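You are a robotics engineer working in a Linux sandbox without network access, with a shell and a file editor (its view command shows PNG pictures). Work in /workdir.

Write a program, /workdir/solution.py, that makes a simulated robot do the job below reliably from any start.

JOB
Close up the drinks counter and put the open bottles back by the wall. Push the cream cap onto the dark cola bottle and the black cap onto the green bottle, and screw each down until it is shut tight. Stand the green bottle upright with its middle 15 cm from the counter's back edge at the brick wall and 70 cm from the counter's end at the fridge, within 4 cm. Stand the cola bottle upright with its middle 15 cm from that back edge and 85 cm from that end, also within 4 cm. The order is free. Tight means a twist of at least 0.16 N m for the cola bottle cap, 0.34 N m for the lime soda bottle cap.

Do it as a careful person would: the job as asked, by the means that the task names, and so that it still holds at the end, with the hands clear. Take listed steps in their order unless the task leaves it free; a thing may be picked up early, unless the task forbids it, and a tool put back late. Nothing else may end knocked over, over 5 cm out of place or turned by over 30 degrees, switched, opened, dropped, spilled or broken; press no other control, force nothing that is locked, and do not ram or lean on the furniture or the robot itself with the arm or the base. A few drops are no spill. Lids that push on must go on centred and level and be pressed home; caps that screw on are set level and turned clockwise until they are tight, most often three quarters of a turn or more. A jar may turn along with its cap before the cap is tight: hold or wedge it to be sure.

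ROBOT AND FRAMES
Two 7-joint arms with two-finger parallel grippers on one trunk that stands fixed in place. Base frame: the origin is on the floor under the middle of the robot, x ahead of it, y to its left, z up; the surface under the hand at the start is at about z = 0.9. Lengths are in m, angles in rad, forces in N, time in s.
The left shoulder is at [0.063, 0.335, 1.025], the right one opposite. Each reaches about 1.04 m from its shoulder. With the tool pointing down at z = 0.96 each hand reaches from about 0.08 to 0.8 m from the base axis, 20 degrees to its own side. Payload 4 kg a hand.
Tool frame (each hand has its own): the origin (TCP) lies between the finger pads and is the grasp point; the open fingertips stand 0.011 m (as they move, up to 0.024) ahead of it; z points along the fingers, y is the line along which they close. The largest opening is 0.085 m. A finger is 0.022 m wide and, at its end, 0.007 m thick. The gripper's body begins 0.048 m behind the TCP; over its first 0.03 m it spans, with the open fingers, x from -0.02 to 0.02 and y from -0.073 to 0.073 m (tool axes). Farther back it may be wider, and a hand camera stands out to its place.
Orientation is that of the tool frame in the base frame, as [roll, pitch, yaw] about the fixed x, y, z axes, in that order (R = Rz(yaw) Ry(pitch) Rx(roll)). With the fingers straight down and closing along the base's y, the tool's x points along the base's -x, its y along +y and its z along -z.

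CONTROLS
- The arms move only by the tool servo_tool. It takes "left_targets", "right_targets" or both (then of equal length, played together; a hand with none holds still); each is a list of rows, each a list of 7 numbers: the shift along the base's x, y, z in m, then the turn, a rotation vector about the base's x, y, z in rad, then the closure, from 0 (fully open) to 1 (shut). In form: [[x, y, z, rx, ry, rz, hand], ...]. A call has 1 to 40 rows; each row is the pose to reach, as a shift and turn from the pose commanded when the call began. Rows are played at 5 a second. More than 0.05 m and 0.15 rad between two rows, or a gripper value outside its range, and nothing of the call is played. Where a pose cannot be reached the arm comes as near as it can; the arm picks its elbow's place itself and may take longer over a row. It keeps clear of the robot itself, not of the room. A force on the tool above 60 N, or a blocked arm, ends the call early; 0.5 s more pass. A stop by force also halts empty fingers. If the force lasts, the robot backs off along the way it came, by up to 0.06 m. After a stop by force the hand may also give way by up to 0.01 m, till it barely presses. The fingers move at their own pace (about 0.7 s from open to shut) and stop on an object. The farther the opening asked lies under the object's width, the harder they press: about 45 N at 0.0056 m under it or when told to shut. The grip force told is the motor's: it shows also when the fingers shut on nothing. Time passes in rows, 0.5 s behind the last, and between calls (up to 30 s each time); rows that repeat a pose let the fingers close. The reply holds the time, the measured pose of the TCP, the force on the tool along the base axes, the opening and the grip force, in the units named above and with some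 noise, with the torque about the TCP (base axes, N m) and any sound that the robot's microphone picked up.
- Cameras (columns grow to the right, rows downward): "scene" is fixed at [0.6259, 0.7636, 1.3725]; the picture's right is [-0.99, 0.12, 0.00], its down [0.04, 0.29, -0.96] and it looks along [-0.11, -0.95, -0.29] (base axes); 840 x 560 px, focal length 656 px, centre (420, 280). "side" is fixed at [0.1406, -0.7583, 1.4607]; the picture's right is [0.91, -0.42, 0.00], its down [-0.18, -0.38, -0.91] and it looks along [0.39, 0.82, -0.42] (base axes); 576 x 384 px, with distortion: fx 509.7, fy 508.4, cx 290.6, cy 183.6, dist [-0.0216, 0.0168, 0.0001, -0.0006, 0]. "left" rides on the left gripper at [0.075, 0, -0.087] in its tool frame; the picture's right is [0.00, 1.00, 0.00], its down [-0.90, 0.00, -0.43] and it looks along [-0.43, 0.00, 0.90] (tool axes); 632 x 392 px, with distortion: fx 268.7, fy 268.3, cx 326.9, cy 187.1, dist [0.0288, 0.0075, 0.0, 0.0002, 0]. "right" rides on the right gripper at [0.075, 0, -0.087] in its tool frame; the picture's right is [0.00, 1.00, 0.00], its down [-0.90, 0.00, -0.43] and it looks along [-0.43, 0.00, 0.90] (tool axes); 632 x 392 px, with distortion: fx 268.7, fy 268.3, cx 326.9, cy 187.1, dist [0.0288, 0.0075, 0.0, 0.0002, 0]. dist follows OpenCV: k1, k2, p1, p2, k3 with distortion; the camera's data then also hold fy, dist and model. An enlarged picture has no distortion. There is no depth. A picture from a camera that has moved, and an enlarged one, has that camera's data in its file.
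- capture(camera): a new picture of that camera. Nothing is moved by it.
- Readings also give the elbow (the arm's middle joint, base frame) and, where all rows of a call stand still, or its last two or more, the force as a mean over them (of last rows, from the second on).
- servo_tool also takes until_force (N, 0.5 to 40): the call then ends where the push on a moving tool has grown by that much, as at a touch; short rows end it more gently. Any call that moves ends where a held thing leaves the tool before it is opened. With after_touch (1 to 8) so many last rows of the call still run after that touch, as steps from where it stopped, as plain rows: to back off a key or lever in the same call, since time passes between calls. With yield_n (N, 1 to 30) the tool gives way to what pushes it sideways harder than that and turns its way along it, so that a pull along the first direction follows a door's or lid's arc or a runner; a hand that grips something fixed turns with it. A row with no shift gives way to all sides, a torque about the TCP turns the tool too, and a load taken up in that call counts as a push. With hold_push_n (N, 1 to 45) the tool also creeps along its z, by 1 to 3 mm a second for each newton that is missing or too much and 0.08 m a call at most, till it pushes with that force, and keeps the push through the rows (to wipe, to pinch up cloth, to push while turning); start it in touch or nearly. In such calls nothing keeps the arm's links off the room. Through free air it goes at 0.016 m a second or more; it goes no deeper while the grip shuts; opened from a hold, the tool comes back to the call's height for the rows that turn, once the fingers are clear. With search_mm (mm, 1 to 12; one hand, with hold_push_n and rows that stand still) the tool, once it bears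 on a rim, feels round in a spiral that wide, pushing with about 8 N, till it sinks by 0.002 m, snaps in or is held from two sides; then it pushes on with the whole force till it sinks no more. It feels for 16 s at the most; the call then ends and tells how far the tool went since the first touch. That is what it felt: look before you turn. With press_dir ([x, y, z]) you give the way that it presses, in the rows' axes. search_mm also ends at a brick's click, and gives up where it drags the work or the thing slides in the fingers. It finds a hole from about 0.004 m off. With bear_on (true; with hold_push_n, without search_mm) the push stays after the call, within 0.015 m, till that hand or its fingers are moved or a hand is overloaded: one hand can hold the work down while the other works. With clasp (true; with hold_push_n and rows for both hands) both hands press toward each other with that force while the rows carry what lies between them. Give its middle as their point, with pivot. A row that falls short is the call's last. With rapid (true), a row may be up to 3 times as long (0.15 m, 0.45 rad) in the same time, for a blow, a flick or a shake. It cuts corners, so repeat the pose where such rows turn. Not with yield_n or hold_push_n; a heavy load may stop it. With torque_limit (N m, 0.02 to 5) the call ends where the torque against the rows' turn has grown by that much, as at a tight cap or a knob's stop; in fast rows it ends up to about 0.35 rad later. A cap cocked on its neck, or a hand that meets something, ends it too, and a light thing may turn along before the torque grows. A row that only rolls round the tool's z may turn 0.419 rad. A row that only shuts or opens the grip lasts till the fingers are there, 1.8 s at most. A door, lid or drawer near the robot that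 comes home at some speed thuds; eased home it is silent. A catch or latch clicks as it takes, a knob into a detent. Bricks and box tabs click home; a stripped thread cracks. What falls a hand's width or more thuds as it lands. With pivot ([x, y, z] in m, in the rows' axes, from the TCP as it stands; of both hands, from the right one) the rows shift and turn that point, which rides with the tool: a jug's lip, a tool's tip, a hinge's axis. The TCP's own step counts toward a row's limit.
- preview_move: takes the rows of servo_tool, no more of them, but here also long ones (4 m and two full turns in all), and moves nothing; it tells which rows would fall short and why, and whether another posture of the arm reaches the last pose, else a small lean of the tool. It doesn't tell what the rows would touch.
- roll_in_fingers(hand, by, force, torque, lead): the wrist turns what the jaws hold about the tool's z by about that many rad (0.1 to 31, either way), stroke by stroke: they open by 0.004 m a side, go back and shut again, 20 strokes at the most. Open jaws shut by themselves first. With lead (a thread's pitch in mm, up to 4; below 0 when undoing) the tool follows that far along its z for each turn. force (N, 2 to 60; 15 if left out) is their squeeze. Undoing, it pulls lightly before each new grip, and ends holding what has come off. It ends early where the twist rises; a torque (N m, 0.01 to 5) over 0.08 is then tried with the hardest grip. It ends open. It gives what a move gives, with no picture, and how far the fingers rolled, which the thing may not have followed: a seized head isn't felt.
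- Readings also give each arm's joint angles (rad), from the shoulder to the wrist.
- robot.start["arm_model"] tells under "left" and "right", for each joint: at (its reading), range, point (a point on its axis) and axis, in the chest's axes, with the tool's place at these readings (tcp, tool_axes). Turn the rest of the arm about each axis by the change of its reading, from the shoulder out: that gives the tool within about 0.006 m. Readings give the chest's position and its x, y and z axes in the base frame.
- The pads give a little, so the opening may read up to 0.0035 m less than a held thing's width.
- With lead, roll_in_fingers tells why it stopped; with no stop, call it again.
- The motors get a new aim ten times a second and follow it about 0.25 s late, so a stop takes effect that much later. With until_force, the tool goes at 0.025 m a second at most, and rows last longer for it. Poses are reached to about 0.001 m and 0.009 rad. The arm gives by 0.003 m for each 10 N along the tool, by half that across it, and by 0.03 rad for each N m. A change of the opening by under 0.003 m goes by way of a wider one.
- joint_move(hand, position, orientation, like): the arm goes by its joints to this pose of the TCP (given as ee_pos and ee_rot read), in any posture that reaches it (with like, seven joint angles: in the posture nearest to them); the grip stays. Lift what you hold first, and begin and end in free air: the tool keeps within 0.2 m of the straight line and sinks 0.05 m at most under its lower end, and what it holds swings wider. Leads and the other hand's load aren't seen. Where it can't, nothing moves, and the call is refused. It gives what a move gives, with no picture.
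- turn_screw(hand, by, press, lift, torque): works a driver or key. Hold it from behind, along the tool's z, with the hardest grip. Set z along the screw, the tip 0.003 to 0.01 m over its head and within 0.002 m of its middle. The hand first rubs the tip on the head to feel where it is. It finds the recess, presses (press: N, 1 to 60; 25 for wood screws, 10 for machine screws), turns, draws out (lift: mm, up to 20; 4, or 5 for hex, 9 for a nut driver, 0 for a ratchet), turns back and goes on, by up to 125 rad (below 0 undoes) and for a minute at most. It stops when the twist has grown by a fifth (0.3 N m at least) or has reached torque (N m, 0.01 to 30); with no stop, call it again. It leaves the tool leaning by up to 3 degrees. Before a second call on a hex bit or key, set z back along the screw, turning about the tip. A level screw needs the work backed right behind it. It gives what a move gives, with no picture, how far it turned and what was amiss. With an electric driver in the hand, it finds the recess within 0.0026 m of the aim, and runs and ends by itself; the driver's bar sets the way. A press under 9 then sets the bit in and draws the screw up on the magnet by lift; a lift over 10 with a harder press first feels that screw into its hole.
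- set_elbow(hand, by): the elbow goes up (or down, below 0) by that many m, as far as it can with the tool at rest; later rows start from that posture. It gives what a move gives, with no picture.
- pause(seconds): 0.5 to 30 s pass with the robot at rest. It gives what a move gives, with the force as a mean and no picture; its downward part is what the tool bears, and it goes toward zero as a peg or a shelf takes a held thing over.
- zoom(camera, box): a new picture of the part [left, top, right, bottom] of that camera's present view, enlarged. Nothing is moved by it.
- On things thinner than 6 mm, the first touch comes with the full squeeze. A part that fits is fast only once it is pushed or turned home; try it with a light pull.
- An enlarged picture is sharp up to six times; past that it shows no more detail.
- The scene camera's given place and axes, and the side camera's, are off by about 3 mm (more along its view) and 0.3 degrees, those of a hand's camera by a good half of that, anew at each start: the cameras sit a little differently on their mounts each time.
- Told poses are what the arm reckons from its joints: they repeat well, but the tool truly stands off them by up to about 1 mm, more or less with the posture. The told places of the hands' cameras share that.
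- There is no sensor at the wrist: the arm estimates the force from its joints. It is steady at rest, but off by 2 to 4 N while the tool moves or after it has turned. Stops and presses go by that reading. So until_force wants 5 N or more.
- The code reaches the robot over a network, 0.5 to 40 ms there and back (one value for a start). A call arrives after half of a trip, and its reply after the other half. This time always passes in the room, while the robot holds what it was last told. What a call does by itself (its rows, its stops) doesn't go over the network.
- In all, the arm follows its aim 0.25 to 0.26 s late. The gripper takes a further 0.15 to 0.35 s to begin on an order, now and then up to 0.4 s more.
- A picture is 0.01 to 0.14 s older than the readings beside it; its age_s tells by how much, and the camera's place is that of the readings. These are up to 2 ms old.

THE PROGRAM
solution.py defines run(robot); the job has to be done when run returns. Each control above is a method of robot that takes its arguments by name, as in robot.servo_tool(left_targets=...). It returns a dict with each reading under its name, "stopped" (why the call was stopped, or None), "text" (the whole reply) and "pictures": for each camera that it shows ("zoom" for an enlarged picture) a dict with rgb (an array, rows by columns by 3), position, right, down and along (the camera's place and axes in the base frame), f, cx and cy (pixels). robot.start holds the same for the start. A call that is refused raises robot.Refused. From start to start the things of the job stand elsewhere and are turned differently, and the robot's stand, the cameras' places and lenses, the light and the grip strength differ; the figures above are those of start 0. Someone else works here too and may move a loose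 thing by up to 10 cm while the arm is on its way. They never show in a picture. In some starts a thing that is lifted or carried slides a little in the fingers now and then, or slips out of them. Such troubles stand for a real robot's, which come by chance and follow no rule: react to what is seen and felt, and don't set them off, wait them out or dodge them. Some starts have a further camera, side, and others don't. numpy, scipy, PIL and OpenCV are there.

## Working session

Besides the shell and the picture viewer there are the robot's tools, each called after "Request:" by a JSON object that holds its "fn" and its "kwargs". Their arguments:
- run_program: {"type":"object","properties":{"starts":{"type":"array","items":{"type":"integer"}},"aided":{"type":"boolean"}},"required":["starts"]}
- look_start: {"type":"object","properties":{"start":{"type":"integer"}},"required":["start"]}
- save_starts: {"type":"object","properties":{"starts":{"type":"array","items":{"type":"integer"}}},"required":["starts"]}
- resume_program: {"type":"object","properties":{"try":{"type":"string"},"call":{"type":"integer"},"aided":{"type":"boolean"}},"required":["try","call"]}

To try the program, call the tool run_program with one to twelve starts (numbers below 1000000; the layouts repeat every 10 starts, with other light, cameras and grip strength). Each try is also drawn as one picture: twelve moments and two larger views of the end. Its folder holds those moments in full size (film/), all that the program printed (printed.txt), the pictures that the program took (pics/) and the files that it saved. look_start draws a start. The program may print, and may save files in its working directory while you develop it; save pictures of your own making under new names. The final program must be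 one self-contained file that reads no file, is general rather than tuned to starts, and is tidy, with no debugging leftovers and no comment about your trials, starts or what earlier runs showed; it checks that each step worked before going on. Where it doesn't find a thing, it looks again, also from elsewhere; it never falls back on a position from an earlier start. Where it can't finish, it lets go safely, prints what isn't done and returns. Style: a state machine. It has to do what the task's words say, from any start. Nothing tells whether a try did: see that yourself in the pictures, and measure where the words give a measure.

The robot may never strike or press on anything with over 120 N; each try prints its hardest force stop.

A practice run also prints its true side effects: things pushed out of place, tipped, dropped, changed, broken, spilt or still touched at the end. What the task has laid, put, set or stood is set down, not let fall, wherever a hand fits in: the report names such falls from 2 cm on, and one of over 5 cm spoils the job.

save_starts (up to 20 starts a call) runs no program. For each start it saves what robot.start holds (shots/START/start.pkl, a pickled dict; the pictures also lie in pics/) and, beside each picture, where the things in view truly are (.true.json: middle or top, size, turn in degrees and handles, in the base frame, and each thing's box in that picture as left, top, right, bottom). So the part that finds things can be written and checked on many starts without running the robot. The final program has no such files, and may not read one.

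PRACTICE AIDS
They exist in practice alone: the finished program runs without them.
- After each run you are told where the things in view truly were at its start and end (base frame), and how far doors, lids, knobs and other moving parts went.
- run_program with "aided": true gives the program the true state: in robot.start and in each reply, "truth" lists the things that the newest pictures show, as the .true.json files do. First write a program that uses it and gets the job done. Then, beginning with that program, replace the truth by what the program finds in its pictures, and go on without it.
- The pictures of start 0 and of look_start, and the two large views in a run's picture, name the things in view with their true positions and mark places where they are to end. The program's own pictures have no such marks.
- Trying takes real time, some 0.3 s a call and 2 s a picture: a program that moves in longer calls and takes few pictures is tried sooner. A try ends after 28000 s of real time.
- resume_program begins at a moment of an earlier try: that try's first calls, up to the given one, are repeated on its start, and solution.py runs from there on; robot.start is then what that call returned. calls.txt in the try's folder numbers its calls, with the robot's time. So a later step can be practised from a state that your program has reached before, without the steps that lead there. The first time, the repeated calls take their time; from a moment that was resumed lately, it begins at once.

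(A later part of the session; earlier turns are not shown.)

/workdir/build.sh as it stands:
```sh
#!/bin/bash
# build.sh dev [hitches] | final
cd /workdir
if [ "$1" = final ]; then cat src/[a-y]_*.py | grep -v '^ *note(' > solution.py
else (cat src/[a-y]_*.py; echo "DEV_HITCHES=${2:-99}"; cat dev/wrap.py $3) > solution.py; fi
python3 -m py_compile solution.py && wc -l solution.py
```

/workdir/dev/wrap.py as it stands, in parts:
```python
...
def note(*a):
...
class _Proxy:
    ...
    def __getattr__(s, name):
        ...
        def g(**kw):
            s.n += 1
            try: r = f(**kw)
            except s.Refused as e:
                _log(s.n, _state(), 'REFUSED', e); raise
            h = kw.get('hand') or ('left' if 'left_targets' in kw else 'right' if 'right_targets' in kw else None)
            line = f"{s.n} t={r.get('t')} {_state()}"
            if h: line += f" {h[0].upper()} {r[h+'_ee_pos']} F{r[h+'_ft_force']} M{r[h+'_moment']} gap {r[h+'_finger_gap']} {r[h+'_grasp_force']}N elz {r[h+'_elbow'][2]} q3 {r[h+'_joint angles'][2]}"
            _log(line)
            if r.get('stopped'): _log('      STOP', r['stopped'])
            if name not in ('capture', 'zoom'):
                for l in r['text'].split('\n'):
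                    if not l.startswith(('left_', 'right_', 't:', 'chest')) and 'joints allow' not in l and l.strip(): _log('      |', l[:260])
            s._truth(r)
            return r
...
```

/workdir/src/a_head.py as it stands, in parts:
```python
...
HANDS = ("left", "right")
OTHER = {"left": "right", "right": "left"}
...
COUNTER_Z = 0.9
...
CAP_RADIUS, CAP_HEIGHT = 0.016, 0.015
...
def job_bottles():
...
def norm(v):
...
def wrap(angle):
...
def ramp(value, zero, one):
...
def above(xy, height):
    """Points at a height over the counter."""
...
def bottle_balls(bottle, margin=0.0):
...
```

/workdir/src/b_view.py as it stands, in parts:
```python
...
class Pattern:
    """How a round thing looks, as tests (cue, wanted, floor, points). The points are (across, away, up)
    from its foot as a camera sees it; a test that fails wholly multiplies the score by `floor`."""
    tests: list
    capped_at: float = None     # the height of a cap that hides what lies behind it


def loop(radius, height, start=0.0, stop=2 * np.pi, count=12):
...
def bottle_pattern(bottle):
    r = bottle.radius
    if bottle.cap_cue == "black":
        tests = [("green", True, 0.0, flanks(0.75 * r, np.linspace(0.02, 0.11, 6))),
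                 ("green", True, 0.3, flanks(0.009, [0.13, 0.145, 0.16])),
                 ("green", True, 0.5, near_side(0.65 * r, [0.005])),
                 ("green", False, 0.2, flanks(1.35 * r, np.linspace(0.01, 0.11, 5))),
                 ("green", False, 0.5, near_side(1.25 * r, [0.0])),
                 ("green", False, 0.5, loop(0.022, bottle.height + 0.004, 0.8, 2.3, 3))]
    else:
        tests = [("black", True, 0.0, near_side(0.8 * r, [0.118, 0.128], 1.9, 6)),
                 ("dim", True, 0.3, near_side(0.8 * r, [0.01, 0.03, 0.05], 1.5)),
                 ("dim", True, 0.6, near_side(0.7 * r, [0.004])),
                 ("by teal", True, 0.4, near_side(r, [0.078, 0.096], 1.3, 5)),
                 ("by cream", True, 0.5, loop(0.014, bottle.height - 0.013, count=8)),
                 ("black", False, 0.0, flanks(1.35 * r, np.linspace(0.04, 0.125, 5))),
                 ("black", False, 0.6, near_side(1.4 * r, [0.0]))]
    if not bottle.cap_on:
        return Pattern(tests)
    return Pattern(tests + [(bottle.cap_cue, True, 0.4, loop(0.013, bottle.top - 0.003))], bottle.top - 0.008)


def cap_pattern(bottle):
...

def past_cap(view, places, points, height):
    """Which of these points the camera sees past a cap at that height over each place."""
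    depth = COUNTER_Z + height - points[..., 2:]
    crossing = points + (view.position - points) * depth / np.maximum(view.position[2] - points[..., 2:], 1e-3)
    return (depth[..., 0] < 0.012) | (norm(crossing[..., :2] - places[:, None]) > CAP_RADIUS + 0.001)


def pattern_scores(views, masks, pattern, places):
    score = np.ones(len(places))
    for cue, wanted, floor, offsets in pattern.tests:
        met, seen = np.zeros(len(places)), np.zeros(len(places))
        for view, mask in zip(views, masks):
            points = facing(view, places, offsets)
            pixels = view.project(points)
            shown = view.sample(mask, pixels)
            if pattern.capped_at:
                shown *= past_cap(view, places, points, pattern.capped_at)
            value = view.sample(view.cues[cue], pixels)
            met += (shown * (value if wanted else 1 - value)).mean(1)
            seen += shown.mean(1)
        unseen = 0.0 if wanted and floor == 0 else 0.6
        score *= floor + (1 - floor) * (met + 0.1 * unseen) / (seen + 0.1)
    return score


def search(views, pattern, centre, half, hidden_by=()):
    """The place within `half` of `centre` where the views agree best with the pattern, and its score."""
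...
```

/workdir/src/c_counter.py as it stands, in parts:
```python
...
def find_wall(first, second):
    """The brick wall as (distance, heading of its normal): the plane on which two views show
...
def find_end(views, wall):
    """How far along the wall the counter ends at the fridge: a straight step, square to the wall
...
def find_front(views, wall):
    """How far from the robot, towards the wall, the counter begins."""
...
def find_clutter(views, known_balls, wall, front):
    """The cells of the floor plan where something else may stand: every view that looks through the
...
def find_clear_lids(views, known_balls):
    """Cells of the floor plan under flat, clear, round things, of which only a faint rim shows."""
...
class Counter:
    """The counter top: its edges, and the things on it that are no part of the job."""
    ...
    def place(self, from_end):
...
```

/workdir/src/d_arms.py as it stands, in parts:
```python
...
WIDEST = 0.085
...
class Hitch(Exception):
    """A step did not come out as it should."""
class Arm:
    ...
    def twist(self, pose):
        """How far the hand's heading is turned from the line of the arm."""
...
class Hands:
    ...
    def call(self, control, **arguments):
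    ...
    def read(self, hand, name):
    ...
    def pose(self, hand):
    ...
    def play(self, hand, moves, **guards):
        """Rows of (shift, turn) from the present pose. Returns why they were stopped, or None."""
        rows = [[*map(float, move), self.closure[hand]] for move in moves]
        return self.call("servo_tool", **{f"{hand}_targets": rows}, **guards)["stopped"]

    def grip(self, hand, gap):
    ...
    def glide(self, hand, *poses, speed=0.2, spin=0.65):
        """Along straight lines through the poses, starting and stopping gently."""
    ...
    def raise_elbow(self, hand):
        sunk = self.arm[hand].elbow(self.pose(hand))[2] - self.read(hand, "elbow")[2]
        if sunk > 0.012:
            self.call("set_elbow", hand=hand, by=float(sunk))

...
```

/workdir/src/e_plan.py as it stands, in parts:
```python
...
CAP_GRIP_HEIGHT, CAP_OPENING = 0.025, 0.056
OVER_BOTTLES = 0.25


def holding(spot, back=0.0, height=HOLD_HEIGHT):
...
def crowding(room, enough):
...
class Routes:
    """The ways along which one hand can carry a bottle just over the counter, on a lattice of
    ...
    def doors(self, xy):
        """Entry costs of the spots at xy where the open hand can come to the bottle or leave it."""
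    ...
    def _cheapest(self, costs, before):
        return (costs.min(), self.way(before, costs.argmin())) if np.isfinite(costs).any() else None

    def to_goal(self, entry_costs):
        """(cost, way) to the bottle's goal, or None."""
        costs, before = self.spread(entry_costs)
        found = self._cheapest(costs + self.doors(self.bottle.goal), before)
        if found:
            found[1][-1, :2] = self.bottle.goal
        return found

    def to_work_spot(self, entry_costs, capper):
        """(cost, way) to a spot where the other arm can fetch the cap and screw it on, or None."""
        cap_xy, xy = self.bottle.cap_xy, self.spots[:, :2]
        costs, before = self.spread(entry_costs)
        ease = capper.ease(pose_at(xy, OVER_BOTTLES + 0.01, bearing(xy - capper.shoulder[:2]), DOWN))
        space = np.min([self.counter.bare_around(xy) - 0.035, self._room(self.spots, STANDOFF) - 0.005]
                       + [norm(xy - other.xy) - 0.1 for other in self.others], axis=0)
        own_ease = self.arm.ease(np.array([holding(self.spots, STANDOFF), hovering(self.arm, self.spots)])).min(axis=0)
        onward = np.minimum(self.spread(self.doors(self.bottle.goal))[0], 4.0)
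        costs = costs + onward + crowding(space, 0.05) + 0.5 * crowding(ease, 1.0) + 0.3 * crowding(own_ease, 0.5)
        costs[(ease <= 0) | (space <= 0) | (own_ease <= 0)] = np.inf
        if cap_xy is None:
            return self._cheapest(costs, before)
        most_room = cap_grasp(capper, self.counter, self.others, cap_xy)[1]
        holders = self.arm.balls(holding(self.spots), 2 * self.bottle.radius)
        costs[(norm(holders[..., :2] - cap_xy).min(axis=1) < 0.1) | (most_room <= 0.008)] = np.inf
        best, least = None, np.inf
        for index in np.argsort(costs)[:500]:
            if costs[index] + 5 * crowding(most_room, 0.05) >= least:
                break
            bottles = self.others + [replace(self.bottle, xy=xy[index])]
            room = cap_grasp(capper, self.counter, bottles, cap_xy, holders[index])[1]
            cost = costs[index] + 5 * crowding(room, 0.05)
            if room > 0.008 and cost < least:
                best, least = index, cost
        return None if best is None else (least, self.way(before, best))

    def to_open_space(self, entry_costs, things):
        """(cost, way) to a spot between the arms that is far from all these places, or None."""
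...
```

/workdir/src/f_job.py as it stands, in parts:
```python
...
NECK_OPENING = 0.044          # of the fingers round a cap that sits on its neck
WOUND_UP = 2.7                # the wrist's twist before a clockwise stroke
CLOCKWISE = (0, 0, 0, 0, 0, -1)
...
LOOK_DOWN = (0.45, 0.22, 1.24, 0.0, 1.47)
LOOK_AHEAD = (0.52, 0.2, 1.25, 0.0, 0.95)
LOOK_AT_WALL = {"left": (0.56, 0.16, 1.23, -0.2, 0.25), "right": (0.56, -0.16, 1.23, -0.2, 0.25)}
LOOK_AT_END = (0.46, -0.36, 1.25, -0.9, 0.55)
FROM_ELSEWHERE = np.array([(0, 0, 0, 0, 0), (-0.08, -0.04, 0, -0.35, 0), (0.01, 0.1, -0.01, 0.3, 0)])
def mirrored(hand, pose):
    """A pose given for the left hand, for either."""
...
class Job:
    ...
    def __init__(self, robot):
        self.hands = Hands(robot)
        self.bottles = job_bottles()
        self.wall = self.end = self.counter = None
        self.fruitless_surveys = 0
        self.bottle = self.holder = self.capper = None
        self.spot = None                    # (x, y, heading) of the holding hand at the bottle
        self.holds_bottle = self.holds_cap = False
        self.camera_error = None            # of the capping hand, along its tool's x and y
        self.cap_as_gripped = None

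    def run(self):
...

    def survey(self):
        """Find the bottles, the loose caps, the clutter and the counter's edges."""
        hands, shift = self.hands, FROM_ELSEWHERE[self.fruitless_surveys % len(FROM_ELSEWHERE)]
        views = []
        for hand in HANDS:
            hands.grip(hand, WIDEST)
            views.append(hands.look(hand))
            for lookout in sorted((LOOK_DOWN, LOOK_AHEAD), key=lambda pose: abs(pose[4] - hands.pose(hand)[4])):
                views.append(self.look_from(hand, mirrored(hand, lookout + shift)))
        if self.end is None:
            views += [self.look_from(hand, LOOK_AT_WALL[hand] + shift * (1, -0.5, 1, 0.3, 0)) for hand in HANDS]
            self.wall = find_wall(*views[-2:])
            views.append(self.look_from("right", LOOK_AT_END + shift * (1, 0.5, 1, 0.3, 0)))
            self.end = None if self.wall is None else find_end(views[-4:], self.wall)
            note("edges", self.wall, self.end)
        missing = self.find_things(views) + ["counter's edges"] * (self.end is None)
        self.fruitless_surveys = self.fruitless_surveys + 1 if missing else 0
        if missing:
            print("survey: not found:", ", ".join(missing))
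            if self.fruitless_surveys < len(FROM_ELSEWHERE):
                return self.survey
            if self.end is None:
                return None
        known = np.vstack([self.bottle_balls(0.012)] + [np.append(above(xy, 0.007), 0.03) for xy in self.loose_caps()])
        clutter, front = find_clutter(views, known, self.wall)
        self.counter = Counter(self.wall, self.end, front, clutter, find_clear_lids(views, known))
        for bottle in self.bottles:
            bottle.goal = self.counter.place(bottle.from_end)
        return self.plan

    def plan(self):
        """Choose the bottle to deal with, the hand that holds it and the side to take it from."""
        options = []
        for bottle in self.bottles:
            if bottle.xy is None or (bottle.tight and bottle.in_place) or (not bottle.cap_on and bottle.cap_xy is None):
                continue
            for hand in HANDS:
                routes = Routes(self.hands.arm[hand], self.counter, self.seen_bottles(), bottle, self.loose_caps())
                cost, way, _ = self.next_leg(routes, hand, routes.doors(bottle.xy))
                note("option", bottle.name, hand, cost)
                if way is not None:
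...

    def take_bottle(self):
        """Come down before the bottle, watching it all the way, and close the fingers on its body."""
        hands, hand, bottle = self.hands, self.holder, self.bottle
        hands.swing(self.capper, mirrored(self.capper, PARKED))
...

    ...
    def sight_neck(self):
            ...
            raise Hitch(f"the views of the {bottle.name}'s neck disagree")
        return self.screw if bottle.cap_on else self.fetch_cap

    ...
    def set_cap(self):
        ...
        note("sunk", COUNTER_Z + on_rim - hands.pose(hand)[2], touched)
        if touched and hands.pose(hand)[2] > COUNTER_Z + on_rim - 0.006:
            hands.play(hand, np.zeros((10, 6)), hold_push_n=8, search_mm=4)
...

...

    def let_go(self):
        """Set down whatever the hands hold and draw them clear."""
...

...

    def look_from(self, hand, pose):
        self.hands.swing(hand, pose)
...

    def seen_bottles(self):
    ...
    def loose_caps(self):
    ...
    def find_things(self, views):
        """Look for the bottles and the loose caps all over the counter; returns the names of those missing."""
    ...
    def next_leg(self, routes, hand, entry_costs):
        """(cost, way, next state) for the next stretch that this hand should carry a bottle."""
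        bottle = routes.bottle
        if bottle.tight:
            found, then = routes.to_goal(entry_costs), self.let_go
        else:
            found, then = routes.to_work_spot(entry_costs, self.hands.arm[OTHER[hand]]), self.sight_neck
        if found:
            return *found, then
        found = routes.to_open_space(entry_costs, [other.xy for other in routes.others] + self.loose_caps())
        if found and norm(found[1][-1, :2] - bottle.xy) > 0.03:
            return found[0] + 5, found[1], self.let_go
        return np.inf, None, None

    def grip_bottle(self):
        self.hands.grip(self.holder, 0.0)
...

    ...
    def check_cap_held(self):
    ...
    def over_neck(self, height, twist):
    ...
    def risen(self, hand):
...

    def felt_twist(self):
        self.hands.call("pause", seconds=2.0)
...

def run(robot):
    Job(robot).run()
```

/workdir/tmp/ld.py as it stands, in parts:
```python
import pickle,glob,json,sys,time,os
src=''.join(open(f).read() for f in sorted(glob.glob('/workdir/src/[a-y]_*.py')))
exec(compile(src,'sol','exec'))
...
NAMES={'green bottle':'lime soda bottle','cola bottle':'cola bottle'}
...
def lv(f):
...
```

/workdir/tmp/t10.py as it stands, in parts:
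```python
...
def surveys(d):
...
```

View /workdir/tmp/a.png

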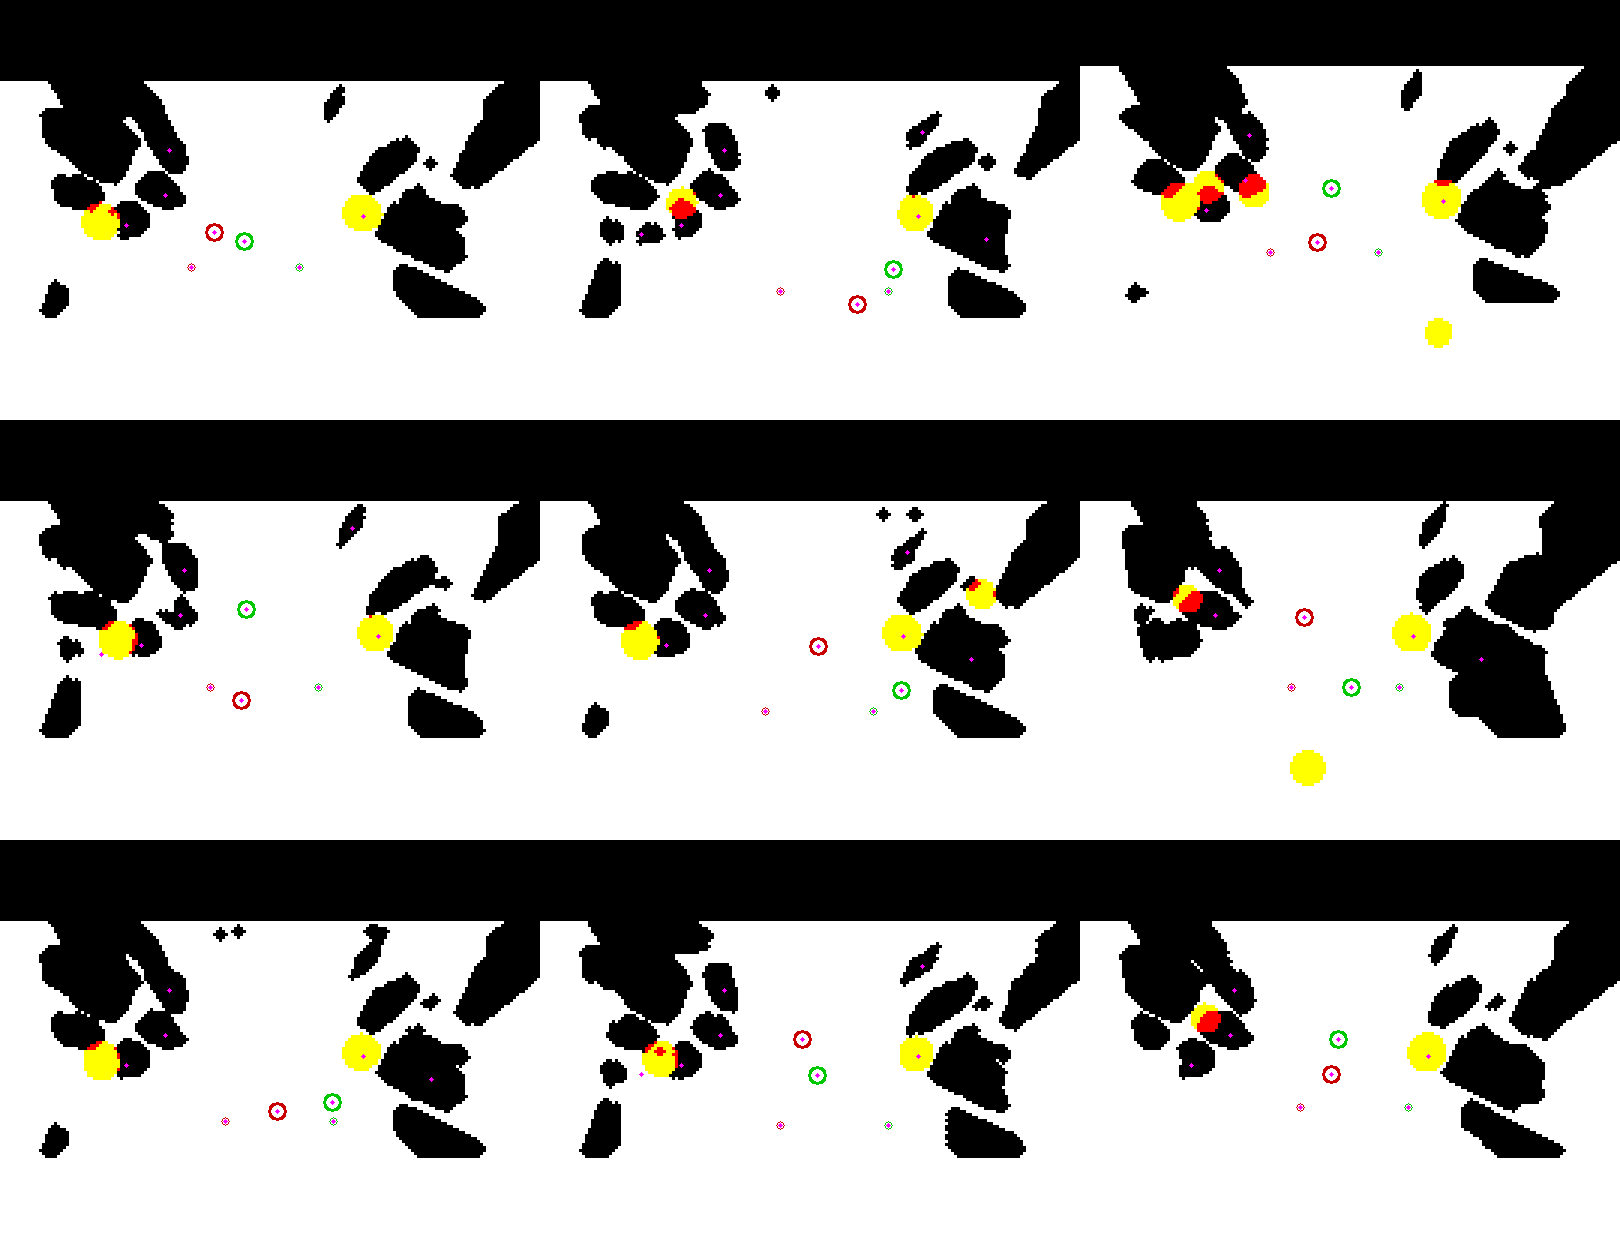

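```bash
cd /workdir; cat > tmp/ed.py <<'E'
def sub(f,a,b):
    s=open(f).read(); assert s.count(a)==1,(f,a,s.count(a)); open(f,'w').write(s.replace(a,b))
def cut(f,a,b,new):
    s=open(f).read(); assert s.count(a)==1,(a,s.count(a)); i=s.index(a); j=s.index(b,i+1) if b else len(s); open(f,'w').write(s[:i]+new+s[j:])
A,B,C,D,P,J=['/workdir/src/'+n+'.py' for n in 'a_head b_view c_counter d_arms e_plan f_job'.split()]
E
python3 - <<'E'
exec(open('/workdir/tmp/ed.py').read())
cut(J,'    def survey(self):','    def take_bottle','''    def survey(self):
        """Find the bottles, the loose caps, the clutter and the counter's edges."""
        hands, shift = self.hands, FROM_ELSEWHERE[self.surveys]
        self.surveys += 1
        views = {}
        for hand in HANDS:
            hands.grip(hand, WIDEST)
            lookouts = [mirrored(hand, LOOK_DOWN + shift), mirrored(hand, LOOK_AHEAD + shift),
                        LOOK_AT_WALL[hand] + shift * (1, -0.5, 1, 0.3, 0)]
            for k in (0, 1, 2) if hands.pose(hand)[4] > 0.8 else (2, 1, 0):
                views[hand, k] = self.look_from(hand, lookouts[k])
        if self.end is None:
            self.wall = find_wall(views["left", 2], views["right", 2])
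            at_end = self.look_from("right", LOOK_AT_END + shift * (1, 0.5, 1, 0.3, 0))
            if self.wall is not None:
                self.end = find_end([views["left", 2], views["right", 1], views["right", 2], at_end], self.wall)
            note("edges", self.wall, self.end)
        views = list(views.values())
        missing = self.find_things(views) + ["counter's edges"] * (self.end is None)
        if missing:
            print("survey: not found:", ", ".join(missing))
            if self.end is None or self.survey_again():
                return self.survey_again()
        known = np.vstack([self.bottle_balls(0.012)] + [np.append(above(xy, 0.007), 0.03) for xy in self.loose_caps()])
        front = find_front(views, self.wall)
        self.counter = Counter(self.wall, self.end, front, find_clutter(views, known, self.wall, front),
                               find_clear_lids(views, known))
        for bottle in self.bottles:
            bottle.goal = self.counter.place(bottle.from_end)
        return self.plan

    def plan(self):
        """Choose the bottle to deal with, the hand that holds it and the side to take it from."""
        to_do = [bottle for bottle in self.bottles if not (bottle.tight and bottle.in_place)]
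        if not to_do:
            return None
        options = []
        for bottle in (each for each in to_do if each.xy is not None and (each.cap_on or each.cap_xy is not None)):
            for hand in HANDS:
                routes = Routes(self.hands.arm[hand], self.counter, self.seen_bottles(), bottle, self.loose_caps())
                cost, way, _ = self.next_leg(routes, hand, routes.doors(bottle.xy))
                note("option", bottle.name, hand, cost)
                if way is not None:
                    options.append((cost + bottle.setbacks[hand], bottle, hand, way[0]))
        if not options:
            print("plan: no safe way to a bottle was found")
            return self.survey_again()
        _, self.bottle, self.holder, self.spot = min(options, key=lambda option: option[0])
        self.capper, self.surveys = OTHER[self.holder], 0
        self.bottle.setbacks[self.holder] += 0.4
        return self.take_bottle

''')
sub(J,'''        self.fruitless_surveys = 0
''','''        self.surveys = 0                    # in a row, each from other lookouts
        self.chases = 0                     # of a cap that moves while the hand comes for it
''')
sub(J,'''    def look_from(self''','''    def survey_again(self):
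        return self.survey if self.surveys < len(FROM_ELSEWHERE) else None

    def look_from(self''')
cut(J,'        if touched and hands.pose(hand)[2] > COUNTER_Z + on_rim - 0.006:','    def let_go','''        for width in (4, 9):
            if touched and hands.pose(hand)[2] > COUNTER_Z + on_rim - 0.006:
                hands.play(hand, np.zeros((10, 6)), hold_push_n=8, search_mm=width)
                note("searched", COUNTER_Z + on_rim - hands.pose(hand)[2], touched)
        self.check_cap_held()
        if not touched or hands.pose(hand)[2] > COUNTER_Z + on_rim - 0.006:
            raise Hitch(f"the {bottle.cap_name} did not go over the neck")
        self.turn_cap(1.0, 10, hold_push_n=8, torque_limit=0.6)
        bottle.cap_on, bottle.cap_xy, self.holds_cap = True, None, False
        hands.grip(hand, NECK_OPENING)
        return self.run_down

    def run_down(self):
        """Screw the cap down with a light grip, which slips once the cap begins to bind."""
        self.wind_up()
        self.hands.grip(self.capper, LIGHT_GRIP)
        self.check_cap_held()
        self.turn_cap(4.2, 40, hold_push_n=6)
        self.hands.grip(self.capper, NECK_OPENING)
        return self.tighten

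    def tighten(self):
        """Turn the cap on with a firm grip till the twist that both wrists feel, against what they
        feel once the fingers are open again, is well over what is asked."""
        hands, hand, bottle = self.hands, self.capper, self.bottle
        twists = []
        while len(twists) < 8:
            spare = hands.arm[hand].twist(hands.pose(hand)) + WOUND_UP
            if not twists or spare < 1.5:
                self.wind_up(0.8)
            hands.grip(hand, 0.0)
            self.check_cap_held()
            self.turn_cap(1.4, 40, hold_push_n=6, torque_limit=bottle.tight_twist + 0.3)
            self.turn_cap(0.08, 4)
            loaded = self.felt_twist()
            hands.grip(hand, NECK_OPENING)
            twists.append(loaded - self.felt_twist())
            note("twist", twists[-1], hands.arm[hand].twist(hands.pose(hand)))
            if twists[-1] > bottle.tight_twist + 0.2 or sum(twists[-3:]) / 3 > bottle.tight_twist + 0.1:
                hands.glide(hand, self.risen(hand), speed=0.1)
                bottle.tight = True
                return self.carry
        raise Hitch(f"the {bottle.cap_name} did not get tight")

''')
sub(J,'self.screw if bottle.cap_on','self.run_down if bottle.cap_on')
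cut(J,'    def felt_twist','def run(robot)','''    def wind_up(self, twist=WOUND_UP):
        """Turn the open fingers back round the cap on the neck."""
        self.hands.glide(self.capper, self.over_neck(self.bottle.top + 0.004, twist), speed=0.05)

    def turn_cap(self, angle, rows, **guards):
        self.hands.play(self.capper, np.outer(np.linspace(0, angle, rows + 1)[1:], CLOCKWISE), **guards)

    def felt_twist(self):
        self.hands.call("pause", seconds=1.5)
        return (self.hands.read(self.capper, "moment")[2] - self.hands.read(self.holder, "moment")[2]) / 2


''')
sub(J,'''WOUND_UP = 2.7 ''','''LIGHT_GRIP = 2 * CAP_RADIUS - 0.0042
WOUND_UP = 2.7 ''')
sub(D,'''        if sunk > 0.012:
            self.call("set_elbow", hand=hand, by=float(sunk))''','''        if sunk > 0.004:
            self.call("set_elbow", hand=hand, by=float(sunk))''')
sub(P,'''        best, least = None, np.inf
''','''        crossed = (xy[:, 1] - cap_xy[1]) * np.sign(capper.shoulder[1])
        costs += 1.5 * ramp(crossed, 0.0, 0.3)
        best, least = None, np.inf
''')
E
grep -h -A1 "raise_elbow" runs/012_*/log.txt | cut -c1-200 | head -20; cat tmp/t7.py
```

```text
exec(open('tmp/ld.py').read())
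M=pickle.load(open('tmp/maps.pkl','rb'))
L={0:((.54,.111),(.599,-.095),(.41,-.27),'5'),1:((.525,.186),(.496,.085),(.41,-.099),'1'),2:((.285,-.159),(.402,-.277),(.328,-.26),'2'),3:((.491,.109),(.673,.061),(.46,-.094),'3'),4:((.366,.096),(.667,.078),(.41,-.16),'4'),5:((.545,-.027),(.397,-.304),(.329,-.21),'5'),6:((.641,.153),(.408,-.005),(.41,-.164),'6'),7:((.394,-.026),(.425,-.207),(.362,-.21),'1'),8:((.635,.024),(.516,-.025),(.348,-.26),'2'),9:((.518,.062),(.635,.037),(.41,-.195),'6')}
st=pickle.load(open('shots/0/start.pkl','rb')); A={h:Arm(h,st) for h in HANDS}
def world(k):
    co,gr,bk,m=L[k]; c,cl,lid,front=M[m]
    lid=lid&(norm(FLOOR_PLAN-bk)>0.08)
    C=Counter(np.array([c[0]+0.44,0]),c[1]-0.957,front,cl,lid); bs=job_bottles()
    bs[0].xy,bs[1].xy,bs[0].cap_xy,bs[1].cap_xy=np.array(gr),np.array(co),np.array(bk),np.array(bk)+(0,0.36)
    for b in bs: b.goal=C.place(b.from_end)
    return C,bs
def px(p): return (int((0.75-p[1])*300),int((1.1-p[0])*300))
def draw(C,bs,b,h,ways):
    g=mesh(1.1-np.arange(330)/300,0.75-np.arange(450)/300); im=np.full((330,450,3),255,np.uint8)
    im[C.bare_around(g)<0]=220; im[C._look_up(C.to_clutter,g)<0]=120
    for o,col in zip(bs,((0,180,0),(0,0,120))):
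        cv2.circle(im,px(o.xy),9,col,-1); cv2.drawMarker(im,px(o.goal),col,0,8)
        if o.cap_xy is not None: cv2.circle(im,px(o.cap_xy),5,col,-1)
    for w,col in zip(ways,((255,0,0),(0,128,255))):
        cv2.polylines(im,[np.int32([px(p) for p in w])],0,col,2)
    for s,col in [(ways[0][0],(200,200,0))]+[(w[-1],c) for w,c in zip(ways,((255,0,0),(0,128,255)))]:
        for q in A[h].balls(holding(s))[:17]: cv2.circle(im,px(q),int(q[3]*300),col,1)
        cv2.line(im,px(A[h].shoulder),px(A[h].wrist(holding(s))),col,1)
    return im
def ik(a,q,pose):
    for _ in range(30):
        p,R,P,Ax=a._forward(q); e=np.r_[pose[:3]-p,Rotation.from_matrix(tool_axes(pose)@R.T).as_rotvec()]
        if norm(e)<2e-4: break
        J=np.vstack([np.cross(Ax,p-P).T,Ax.T]); q=np.clip(q+J.T@np.linalg.solve(J@J.T+4e-4*np.eye(6),e),*a.limits)
    return q,norm(e)
def jl(a,q0,q1):
    lo=9;pts=[]
    for q in np.linspace(q0,q1,20):
        p,R,P,_=a._forward(q); pts+=[p+R@v for v in ([0,.055,.01],[0,-.055,.01],[.11,0,-.1],[0,.075,-.07],[0,-.075,-.07])]+[P[5]-.05*UP]
    pts=np.array(pts); hi=pts[pts[:,2]>1.42]
    return f'zmin {pts[:,2].min():.2f} xhi {hi[:,0].max(initial=0):.2f} y {np.abs(pts[:,1]).max():.2f}'
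def sim(h,ways):
    a=A[h]; w=np.vstack(ways); P=[hovering(a,w[0]),holding(w[0],STANDOFF),*holding(w),holding(w[-1],STANDOFF),hovering(a,w[-1])]
    q0=q=a.posture(P[0]); dev=0; mar=9; err=0
    D=[]
    for u,v in zip(P[:-1],P[1:]):
        D.append(int(100*norm(a._forward(q)[2][3]-a.elbow(u))))
        for p in np.linspace(u,v,int(norm(v-u)/0.02)+2)[1:]:
            q,e=ik(a,q,p); err=max(err,e); dev=max(dev,norm(a._forward(q)[2][3]-a.elbow(p))); mar=min(mar,(q-a.limits[0]).min(),(a.limits[1]-q).min())
    pk=a.posture(mirrored(h,READY))
    print('    dev %.3f margin %.2f err %.4f'%(dev,mar,err),jl(a,pk,q0),'|',jl(a,q,pk),D[:3],D[3::3])
if __name__=='__main__':
  ims=[]
  for k in range(10):
    C,bs=world(k)
    for step in range(2):
        t=time.time(); opts=[]
        for b in bs:
            if b.tight: continue
            for h in HANDS:
                R=Routes(A[h],C,bs,b); r=R.to_work_spot(R.doors(b.xy),A[OTHER[h]])
                if r: opts.append((r[0],b,h,r[1]))
        print(k,[(o[1].name[:4],o[2],float(round(o[0],2))) for o in opts],round(time.time()-t,1))
        if not opts: break
        c,b,h,w=min(opts,key=lambda o:o[0]); old=[replace(o) for o in bs]
        b.xy=w[-1,:2]; b.cap_xy=None; b.tight=True
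        R=Routes(A[h],C,bs,b); r=R.to_goal(R.at(w[-1]))
        sim(h,[w]+([r[1]] if r else []))
        im=draw(C,old,b,h,[w]+([r[1]] if r else [])); cv2.putText(im,f'{k} {b.name[:5]} {h} {c:.1f}',(5,15),0,.5,(0,0,0)); ims.append(im); b.xy=b.goal
  while len(ims)%4: ims.append(ims[0]*0)
  cv2.imwrite('tmp/a.png',np.vstack([np.hstack(ims[i:i+4]) for i in range(0,len(ims),4)]))
```

```bash
cd /workdir; cat > tmp/t15.py <<'E'
__name__='x'
exec(open('tmp/t10.py').read())
out={}
for k in range(10):
    g=surveys(f'runs/012_start{k or 5}')[0]; vs=[lv(g[i]) for i in (1,2,4,5,6,7)]; tr=vs[-1].p['truth']; bs=job_bottles()
    for b in bs: b.xy=np.array(tr[NAMES[b.name]]["centre"][:2]); b.cap_xy=np.array(tr[NAMES[b.name]+" cap"]["centre"][:2])
    balls=np.vstack([bottle_balls(b,0.012) for b in bs]+[[*above(b.cap_xy,0.007),0.03] for b in bs])
    c=tr['counter']['top']; w=np.array([c[0]+0.44,0]); front=find_front(vs,w)
    out[str(k)]=(c,find_clutter(vs,balls,w,front),find_clear_lids(vs,balls),front)
    r=[]
    for b in bs:
        xy,s=search(vs,bottle_pattern(b),(0.6,0),0.6); r.append(f'{s:.2f} {1000*norm(xy-b.xy):.1f}')
        xy,s=search(vs,cap_pattern(b),(0.6,0),0.6,np.vstack([bottle_balls(o,0.004) for o in bs])); r.append(f'{s:.2f} {1000*norm(xy-b.cap_xy):.1f}')
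    print(k,r)
pickle.dump(out,open('tmp/maps.pkl','wb'))
for d in sorted(glob.glob('runs/012_*')):
    for g in surveys(d)[1:2]:
        vs=[lv(f) for f in g[:6]]; tr=vs[-1].p['truth']; r=[]
        for b in job_bottles():
            b.cap_on=tr[NAMES[b.name]+' cap']['centre'][2]>1
            xy,s=search(vs,bottle_pattern(b),(0.6,0),0.6); r.append(f'{b.cap_on} {s:.2f} {1000*norm(xy-tr[NAMES[b.name]]["centre"][:2]):.1f}')
        print(d,r)
E
python3 tmp/t15.py; sed -i "s/c,cl,lid,front=M\[m\]/c,cl,lid,front=M[str(k)]/; s/Routes(A\[h\],C,bs,b)/Routes(A[h],C,bs,b,[o.cap_xy for o in bs if o.cap_xy is not None])/; s/^        sim(h/        0 and sim(h/" tmp/t7.py; python3 tmp/t7.py
```

```text
0 ['0.66 6.5', '0.91 2.5', '0.41 1.7', '0.71 4.1']
1 ['0.88 4.2', '0.62 2.4', '0.37 2.2', '0.79 1.8']
2 ['0.80 6.4', '0.86 2.5', '0.47 2.1', '0.75 3.2']
3 ['0.90 1.4', '0.70 2.6', '0.46 2.7', '0.72 0.7']
4 ['0.88 4.6', '0.60 3.4', '0.43 1.9', '0.74 5.4']
5 ['0.66 6.5', '0.91 2.5', '0.41 1.7', '0.71 4.1']
6 ['0.90 1.3', '0.77 2.7', '0.32 1.6', '0.82 3.2']
7 ['0.74 5.4', '0.80 1.4', '0.54 0.7', '0.70 3.2']
8 ['0.90 2.3', '0.85 4.2', '0.55 0.3', '0.70 1.3']
9 ['0.90 3.6', '0.83 4.6', '0.46 2.9', '0.76 4.3']
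runs/012_start1 ['False 0.91 1.5', 'False 0.48 2.0']
runs/012_start2 ['True 0.87 0.9', 'False 0.55 2.1']
runs/012_start3 ['False 0.86 1.3', 'True 0.35 3.8']
runs/012_start4 ['False 0.84 4.7', 'True 0.40 2.6']
runs/012_start5 ['False 0.65 6.4', 'True 0.43 4.0']
runs/012_start6 ['True 0.89 1.3', 'False 0.33 1.7']
runs/012_start7 ['True 0.37 3.0', 'False 0.53 0.7']
runs/012_start8 ['False 0.83 6.4', 'False 0.54 0.7']
runs/012_start9 ['False 0.89 3.6', 'True 0.38 3.0']
0 [('gree', 'left', 0.61), ('cola', 'left', 1.69), ('cola', 'right', 1.55)] 1.5
0 [('cola', 'left', 1.69), ('cola', 'right', 1.16)] 0.7
1 [('gree', 'left', 2.59), ('gree', 'right', 3.64)] 1.6
1 [('cola', 'right', 0.54)] 0.6
2 [('gree', 'left', 1.38), ('cola', 'left', 2.12)] 1.5
2 [('cola', 'left', 2.12)] 1.1
3 [('gree', 'left', 4.77), ('gree', 'right', 5.26), ('cola', 'right', 0.61)] 1.3
3 [('gree', 'left', 2.66), ('gree', 'right', 3.9)] 0.6
4 [('gree', 'left', 2.45), ('gree', 'right', 10.05), ('cola', 'left', 3.64), ('cola', 'right', 0.67)] 3.4
4 [('gree', 'left', 2.42)] 1.8
5 [('gree', 'left', 0.99), ('cola', 'left', 2.9), ('cola', 'right', 0.8)] 3.3
5 [('gree', 'left', 0.67)] 1.8
6 [('gree', 'left', 0.61), ('cola', 'right', 1.05)] 1.8
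6 [('cola', 'right', 0.74)] 1.7
7 [('gree', 'left', 0.97), ('cola', 'left', 5.61)] 1.9
7 [('cola', 'left', 5.61)] 1.7
8 [('gree', 'left', 0.64), ('cola', 'left', 7.75), ('cola', 'right', 4.03)] 3.4
8 [('cola', 'left', 2.67), ('cola', 'right', 0.76)] 1.8
9 [('gree', 'left', 4.1), ('cola', 'left', 5.17), ('cola', 'right', 1.16)] 3.3
9 [('gree', 'left', 0.74)] 1.7
```

View /workdir/tmp/a.png

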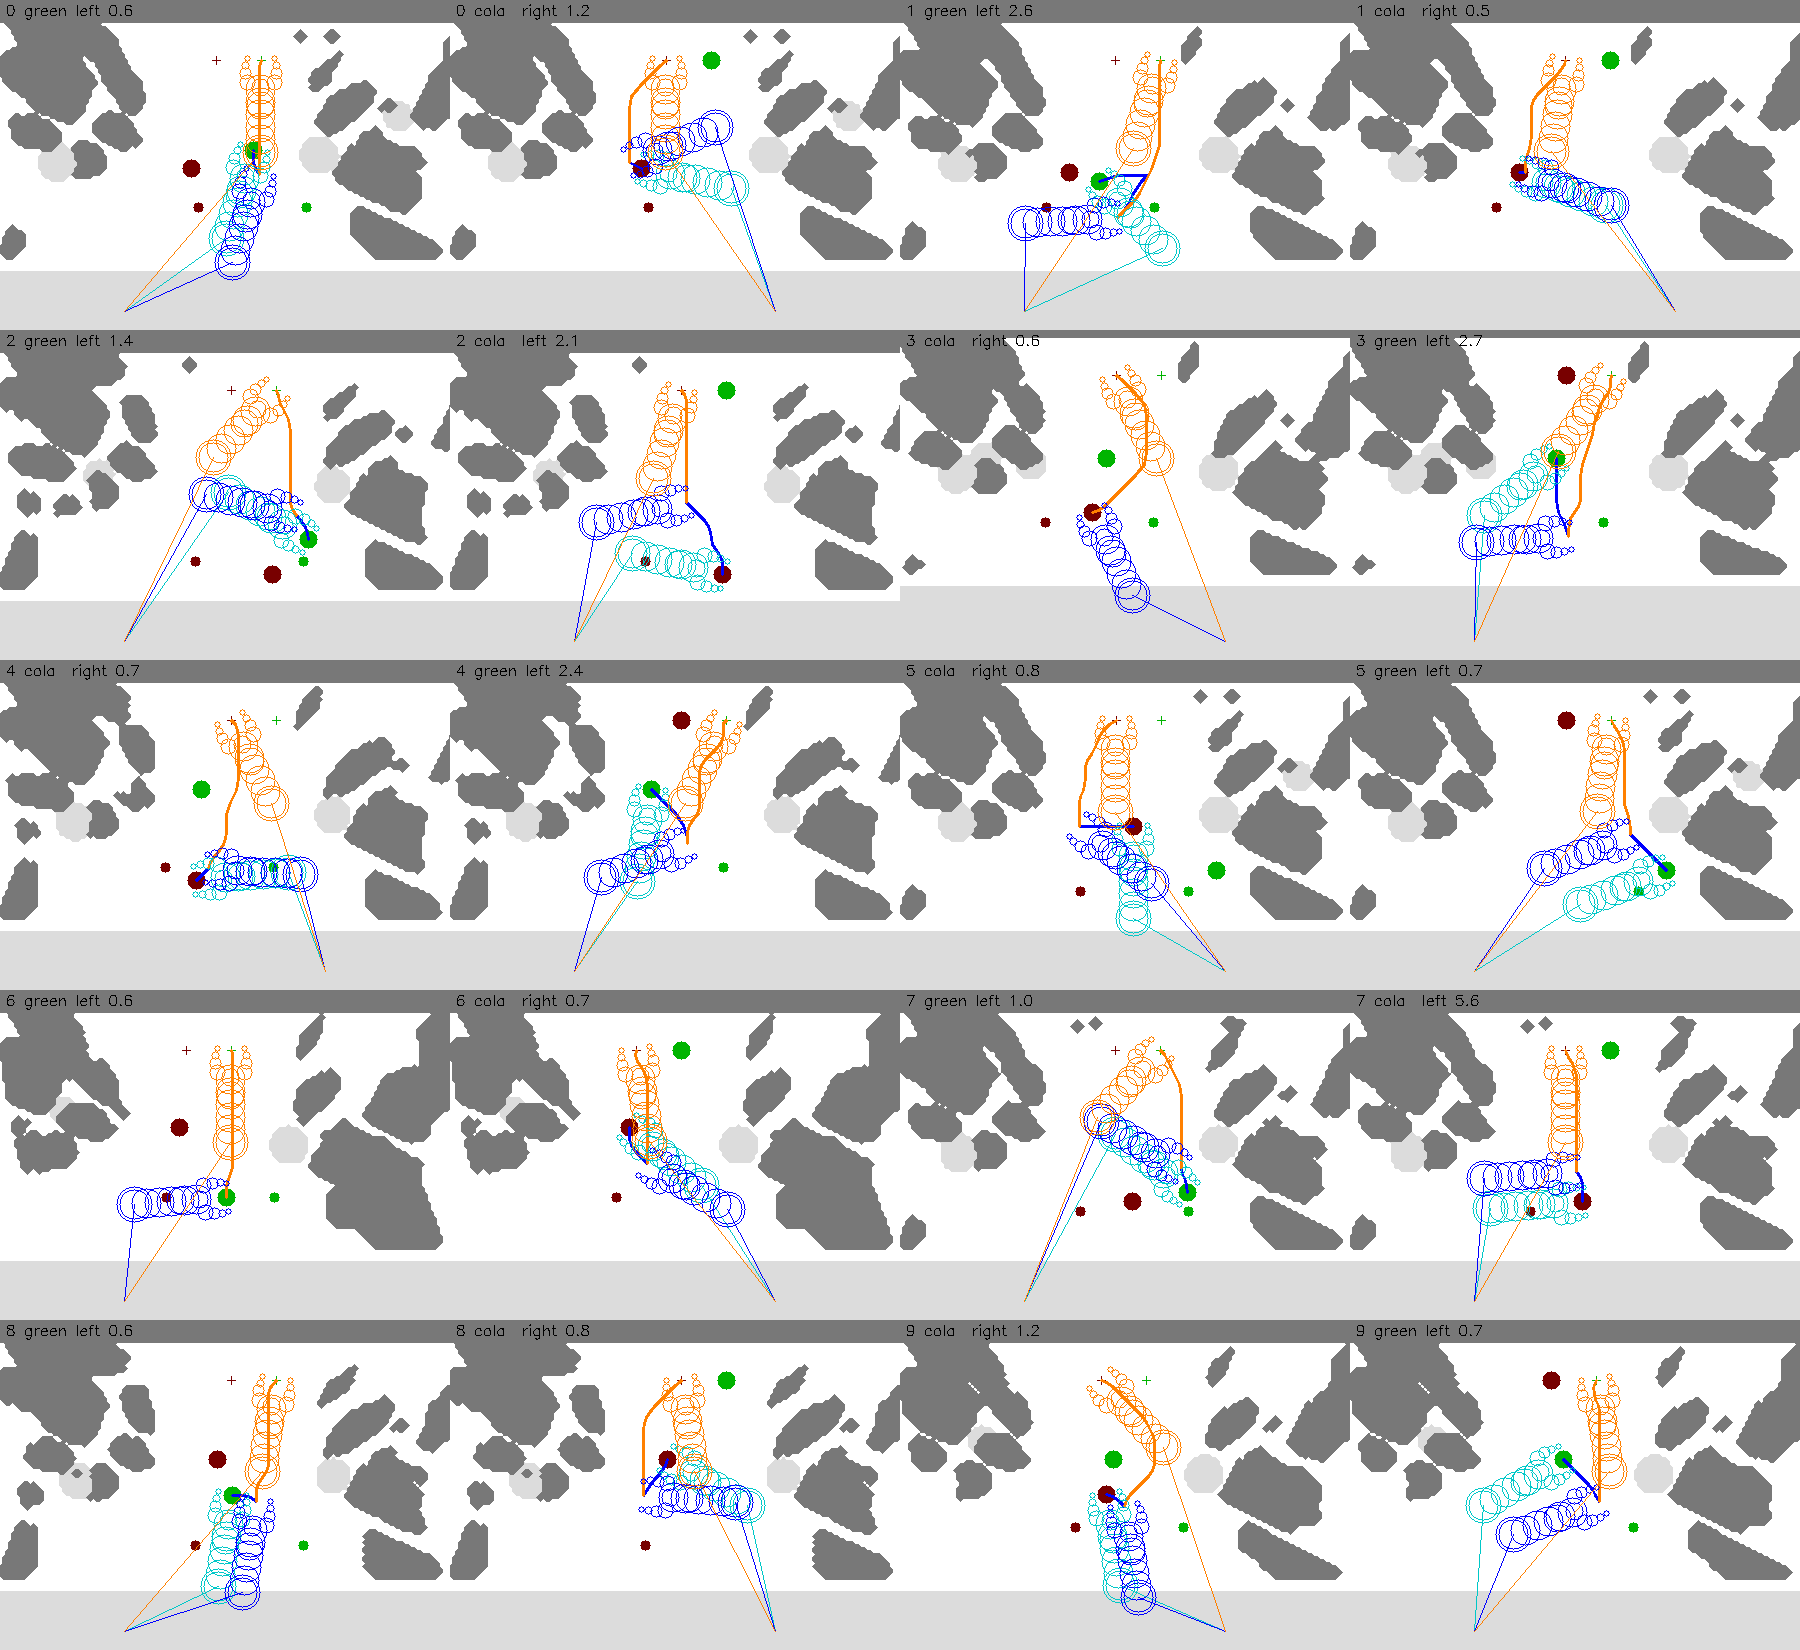

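```bash
cd /workdir; python3 - <<'E'
exec(open('/workdir/tmp/ed.py').read())
sub(B,'''    capped_at: float = None     # the height of a cap that hides what lies behind it
''','''    cover: tuple = ()       # discs (height, radius) that hide the wanted colours under them
    body: tuple = ()        # discs through which the surroundings can't be seen
''')
sub(B,'''    if not bottle.cap_on:
        return Pattern(tests)
    return Pattern(tests + [(bottle.cap_cue, True, 0.4, loop(0.013, bottle.top - 0.003))], bottle.top - 0.008)
''','''    body = ((0.06, r), (0.115, r))
    if not bottle.cap_on:
        return Pattern(tests, (), body)
    tests.append((bottle.cap_cue, True, 0.4, loop(0.013, bottle.top - 0.003)))
    return Pattern(tests, ((bottle.top - 0.008, CAP_RADIUS),), body)
''')
cut(B,'def past_cap','def pattern_scores','''def crosses(view, places, points, height, radius):
    """Whether the lines of sight through these points cross a disc at that height over each place."""
    rays = view.position - points
    crossing = points + rays * (COUNTER_Z + height - points[..., 2:]) / (rays[..., 2:] + 1e-9)
    return norm(crossing[..., :2] - places[:, None]) < radius + 0.001


''')
sub(B,'''            if pattern.capped_at:
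                shown *= past_cap(view, places, points, pattern.capped_at)
''','''            for height, radius in pattern.cover if wanted else pattern.body:
                if not wanted or offsets[:, 2].max() < height - 0.012:
                    shown *= ~crosses(view, places, points, height, radius)
''')
sub(P,'''        costs[(norm(holders[..., :2] - cap_xy).min(axis=1) < 0.1) | (most_room <= 0.008)] = np.inf
        crossed = (xy[:, 1] - cap_xy[1]) * np.sign(capper.shoulder[1])
        costs += 1.5 * ramp(crossed, 0.0, 0.3)
''','''        off_cap = norm(holders[..., :2] - cap_xy).min(axis=1) - 0.1
        arms_crossed = (xy[:, 1] - cap_xy[1]) * np.sign(capper.shoulder[1])
        costs += crowding(off_cap, 0.06) + 1.5 * ramp(arms_crossed, 0.0, 0.3)
        costs[(off_cap < 0) | (most_room <= 0.008)] = np.inf
''')
cut(J,'        bottle = routes.bottle\n','    def grip_bottle','''        bottle = routes.bottle
        if bottle.tight:
            legs = [(*routes.to_goal(entry_costs), self.let_go)]
        else:
            legs = [(*routes.to_work_spot(entry_costs, self.hands.arm[OTHER[hand]]), self.sight_neck)]
        cost, way = routes.to_open_space(entry_costs, [other.xy for other in routes.others] + self.loose_caps())
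        if way is not None and norm(way[-1, :2] - bottle.xy) > 0.05:
            legs.append((cost + 3, way, self.let_go))
        return min(legs, key=lambda leg: leg[0])

''')
sub(P,'''if np.isfinite(costs).any() else None
''','''if np.isfinite(costs).any() else NO_WAY
''')
sub(P,'''        found = self._cheapest(costs + self.doors(self.bottle.goal), before)
        if found:
            found[1][-1, :2] = self.bottle.goal
        return found
''','''        cost, way = self._cheapest(costs + self.doors(self.bottle.goal), before)
        if way is not None:
            way[-1, :2] = self.bottle.goal
        return cost, way
''')
sub(P,'return None if best is None else','return NO_WAY if best is None else')
s=open(P).read().replace(', or None."""','."""').replace('OVER_BOTTLES = 0.25\n','OVER_BOTTLES = 0.25\nNO_WAY = (np.inf, None)\n'); open(P,'w').write(s)
sub('dev/wrap.py',"elz {r[h+'_elbow'][2]} q3 {r[h+'_joint angles'][2]}","el {np.round(r[h+'_elbow'],2)}")
sub('dev/wrap.py',"if not l.startswith(('left_',","if not l.startswith(('stopped', 'left_',")
sub('tmp/t7.py',"if r: opts","if r[1] is not None: opts")
E
python3 tmp/t15.py | tail -12;  python3 tmp/t7.py; ./build.sh dev 6
```

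```text
7 ['0.74 5.4', '0.80 1.4', '0.54 0.7', '0.70 3.2']
8 ['0.90 2.3', '0.85 4.2', '0.55 0.3', '0.70 1.3']
9 ['0.90 3.6', '0.83 4.6', '0.46 2.9', '0.76 4.3']
runs/012_start1 ['False 0.91 1.5', 'False 0.48 2.0']
runs/012_start2 ['True 0.87 0.9', 'False 0.55 2.1']
runs/012_start3 ['False 0.86 1.3', 'True 0.35 3.8']
runs/012_start4 ['False 0.84 4.7', 'True 0.40 2.6']
runs/012_start5 ['False 0.65 6.4', 'True 0.43 4.0']
runs/012_start6 ['True 0.89 1.3', 'False 0.33 1.7']
runs/012_start7 ['True 0.37 3.0', 'False 0.53 0.7']
runs/012_start8 ['False 0.83 6.4', 'False 0.54 0.7']
runs/012_start9 ['False 0.89 3.6', 'True 0.38 3.0']
0 [('gree', 'left', 0.63), ('cola', 'left', 2.59), ('cola', 'right', 1.72)] 1.3
0 [('cola', 'left', 2.53), ('cola', 'right', 1.45)] 1.1
1 [('gree', 'left', 2.68), ('gree', 'right', 3.7)] 1.6
1 [('cola', 'right', 0.62)] 0.6
2 [('gree', 'left', 1.38), ('cola', 'left', 2.12)] 1.3
2 [('cola', 'left', 2.12)] 0.9
3 [('gree', 'left', 4.81), ('gree', 'right', 5.26), ('cola', 'right', 0.62)] 1.2
3 [('gree', 'left', 2.75), ('gree', 'right', 4.08)] 0.6
4 [('gree', 'left', 2.89), ('gree', 'right', 10.05), ('cola', 'right', 0.68)] 3.5
4 [('gree', 'left', 2.52)] 1.9
5 [('gree', 'left', 0.99), ('cola', 'left', 3.27), ('cola', 'right', 0.89)] 5.3
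5 [('gree', 'left', 0.68)] 2.9
6 [('gree', 'left', 0.61), ('cola', 'right', 1.31)] 3.1
6 [('cola', 'right', 0.99)] 3.0
7 [('gree', 'left', 1.12), ('cola', 'left', 6.11)] 3.3
7 [] 2.7
8 [('gree', 'left', 0.65), ('cola', 'left', 7.75), ('cola', 'right', 4.45)] 5.8
8 [('cola', 'left', 2.7), ('cola', 'right', 0.88)] 3.0
9 [('gree', 'left', 4.1), ('cola', 'left', 5.59), ('cola', 'right', 1.39)] 5.7
9 [('gree', 'left', 0.82)] 2.8
1368 solution.py
```

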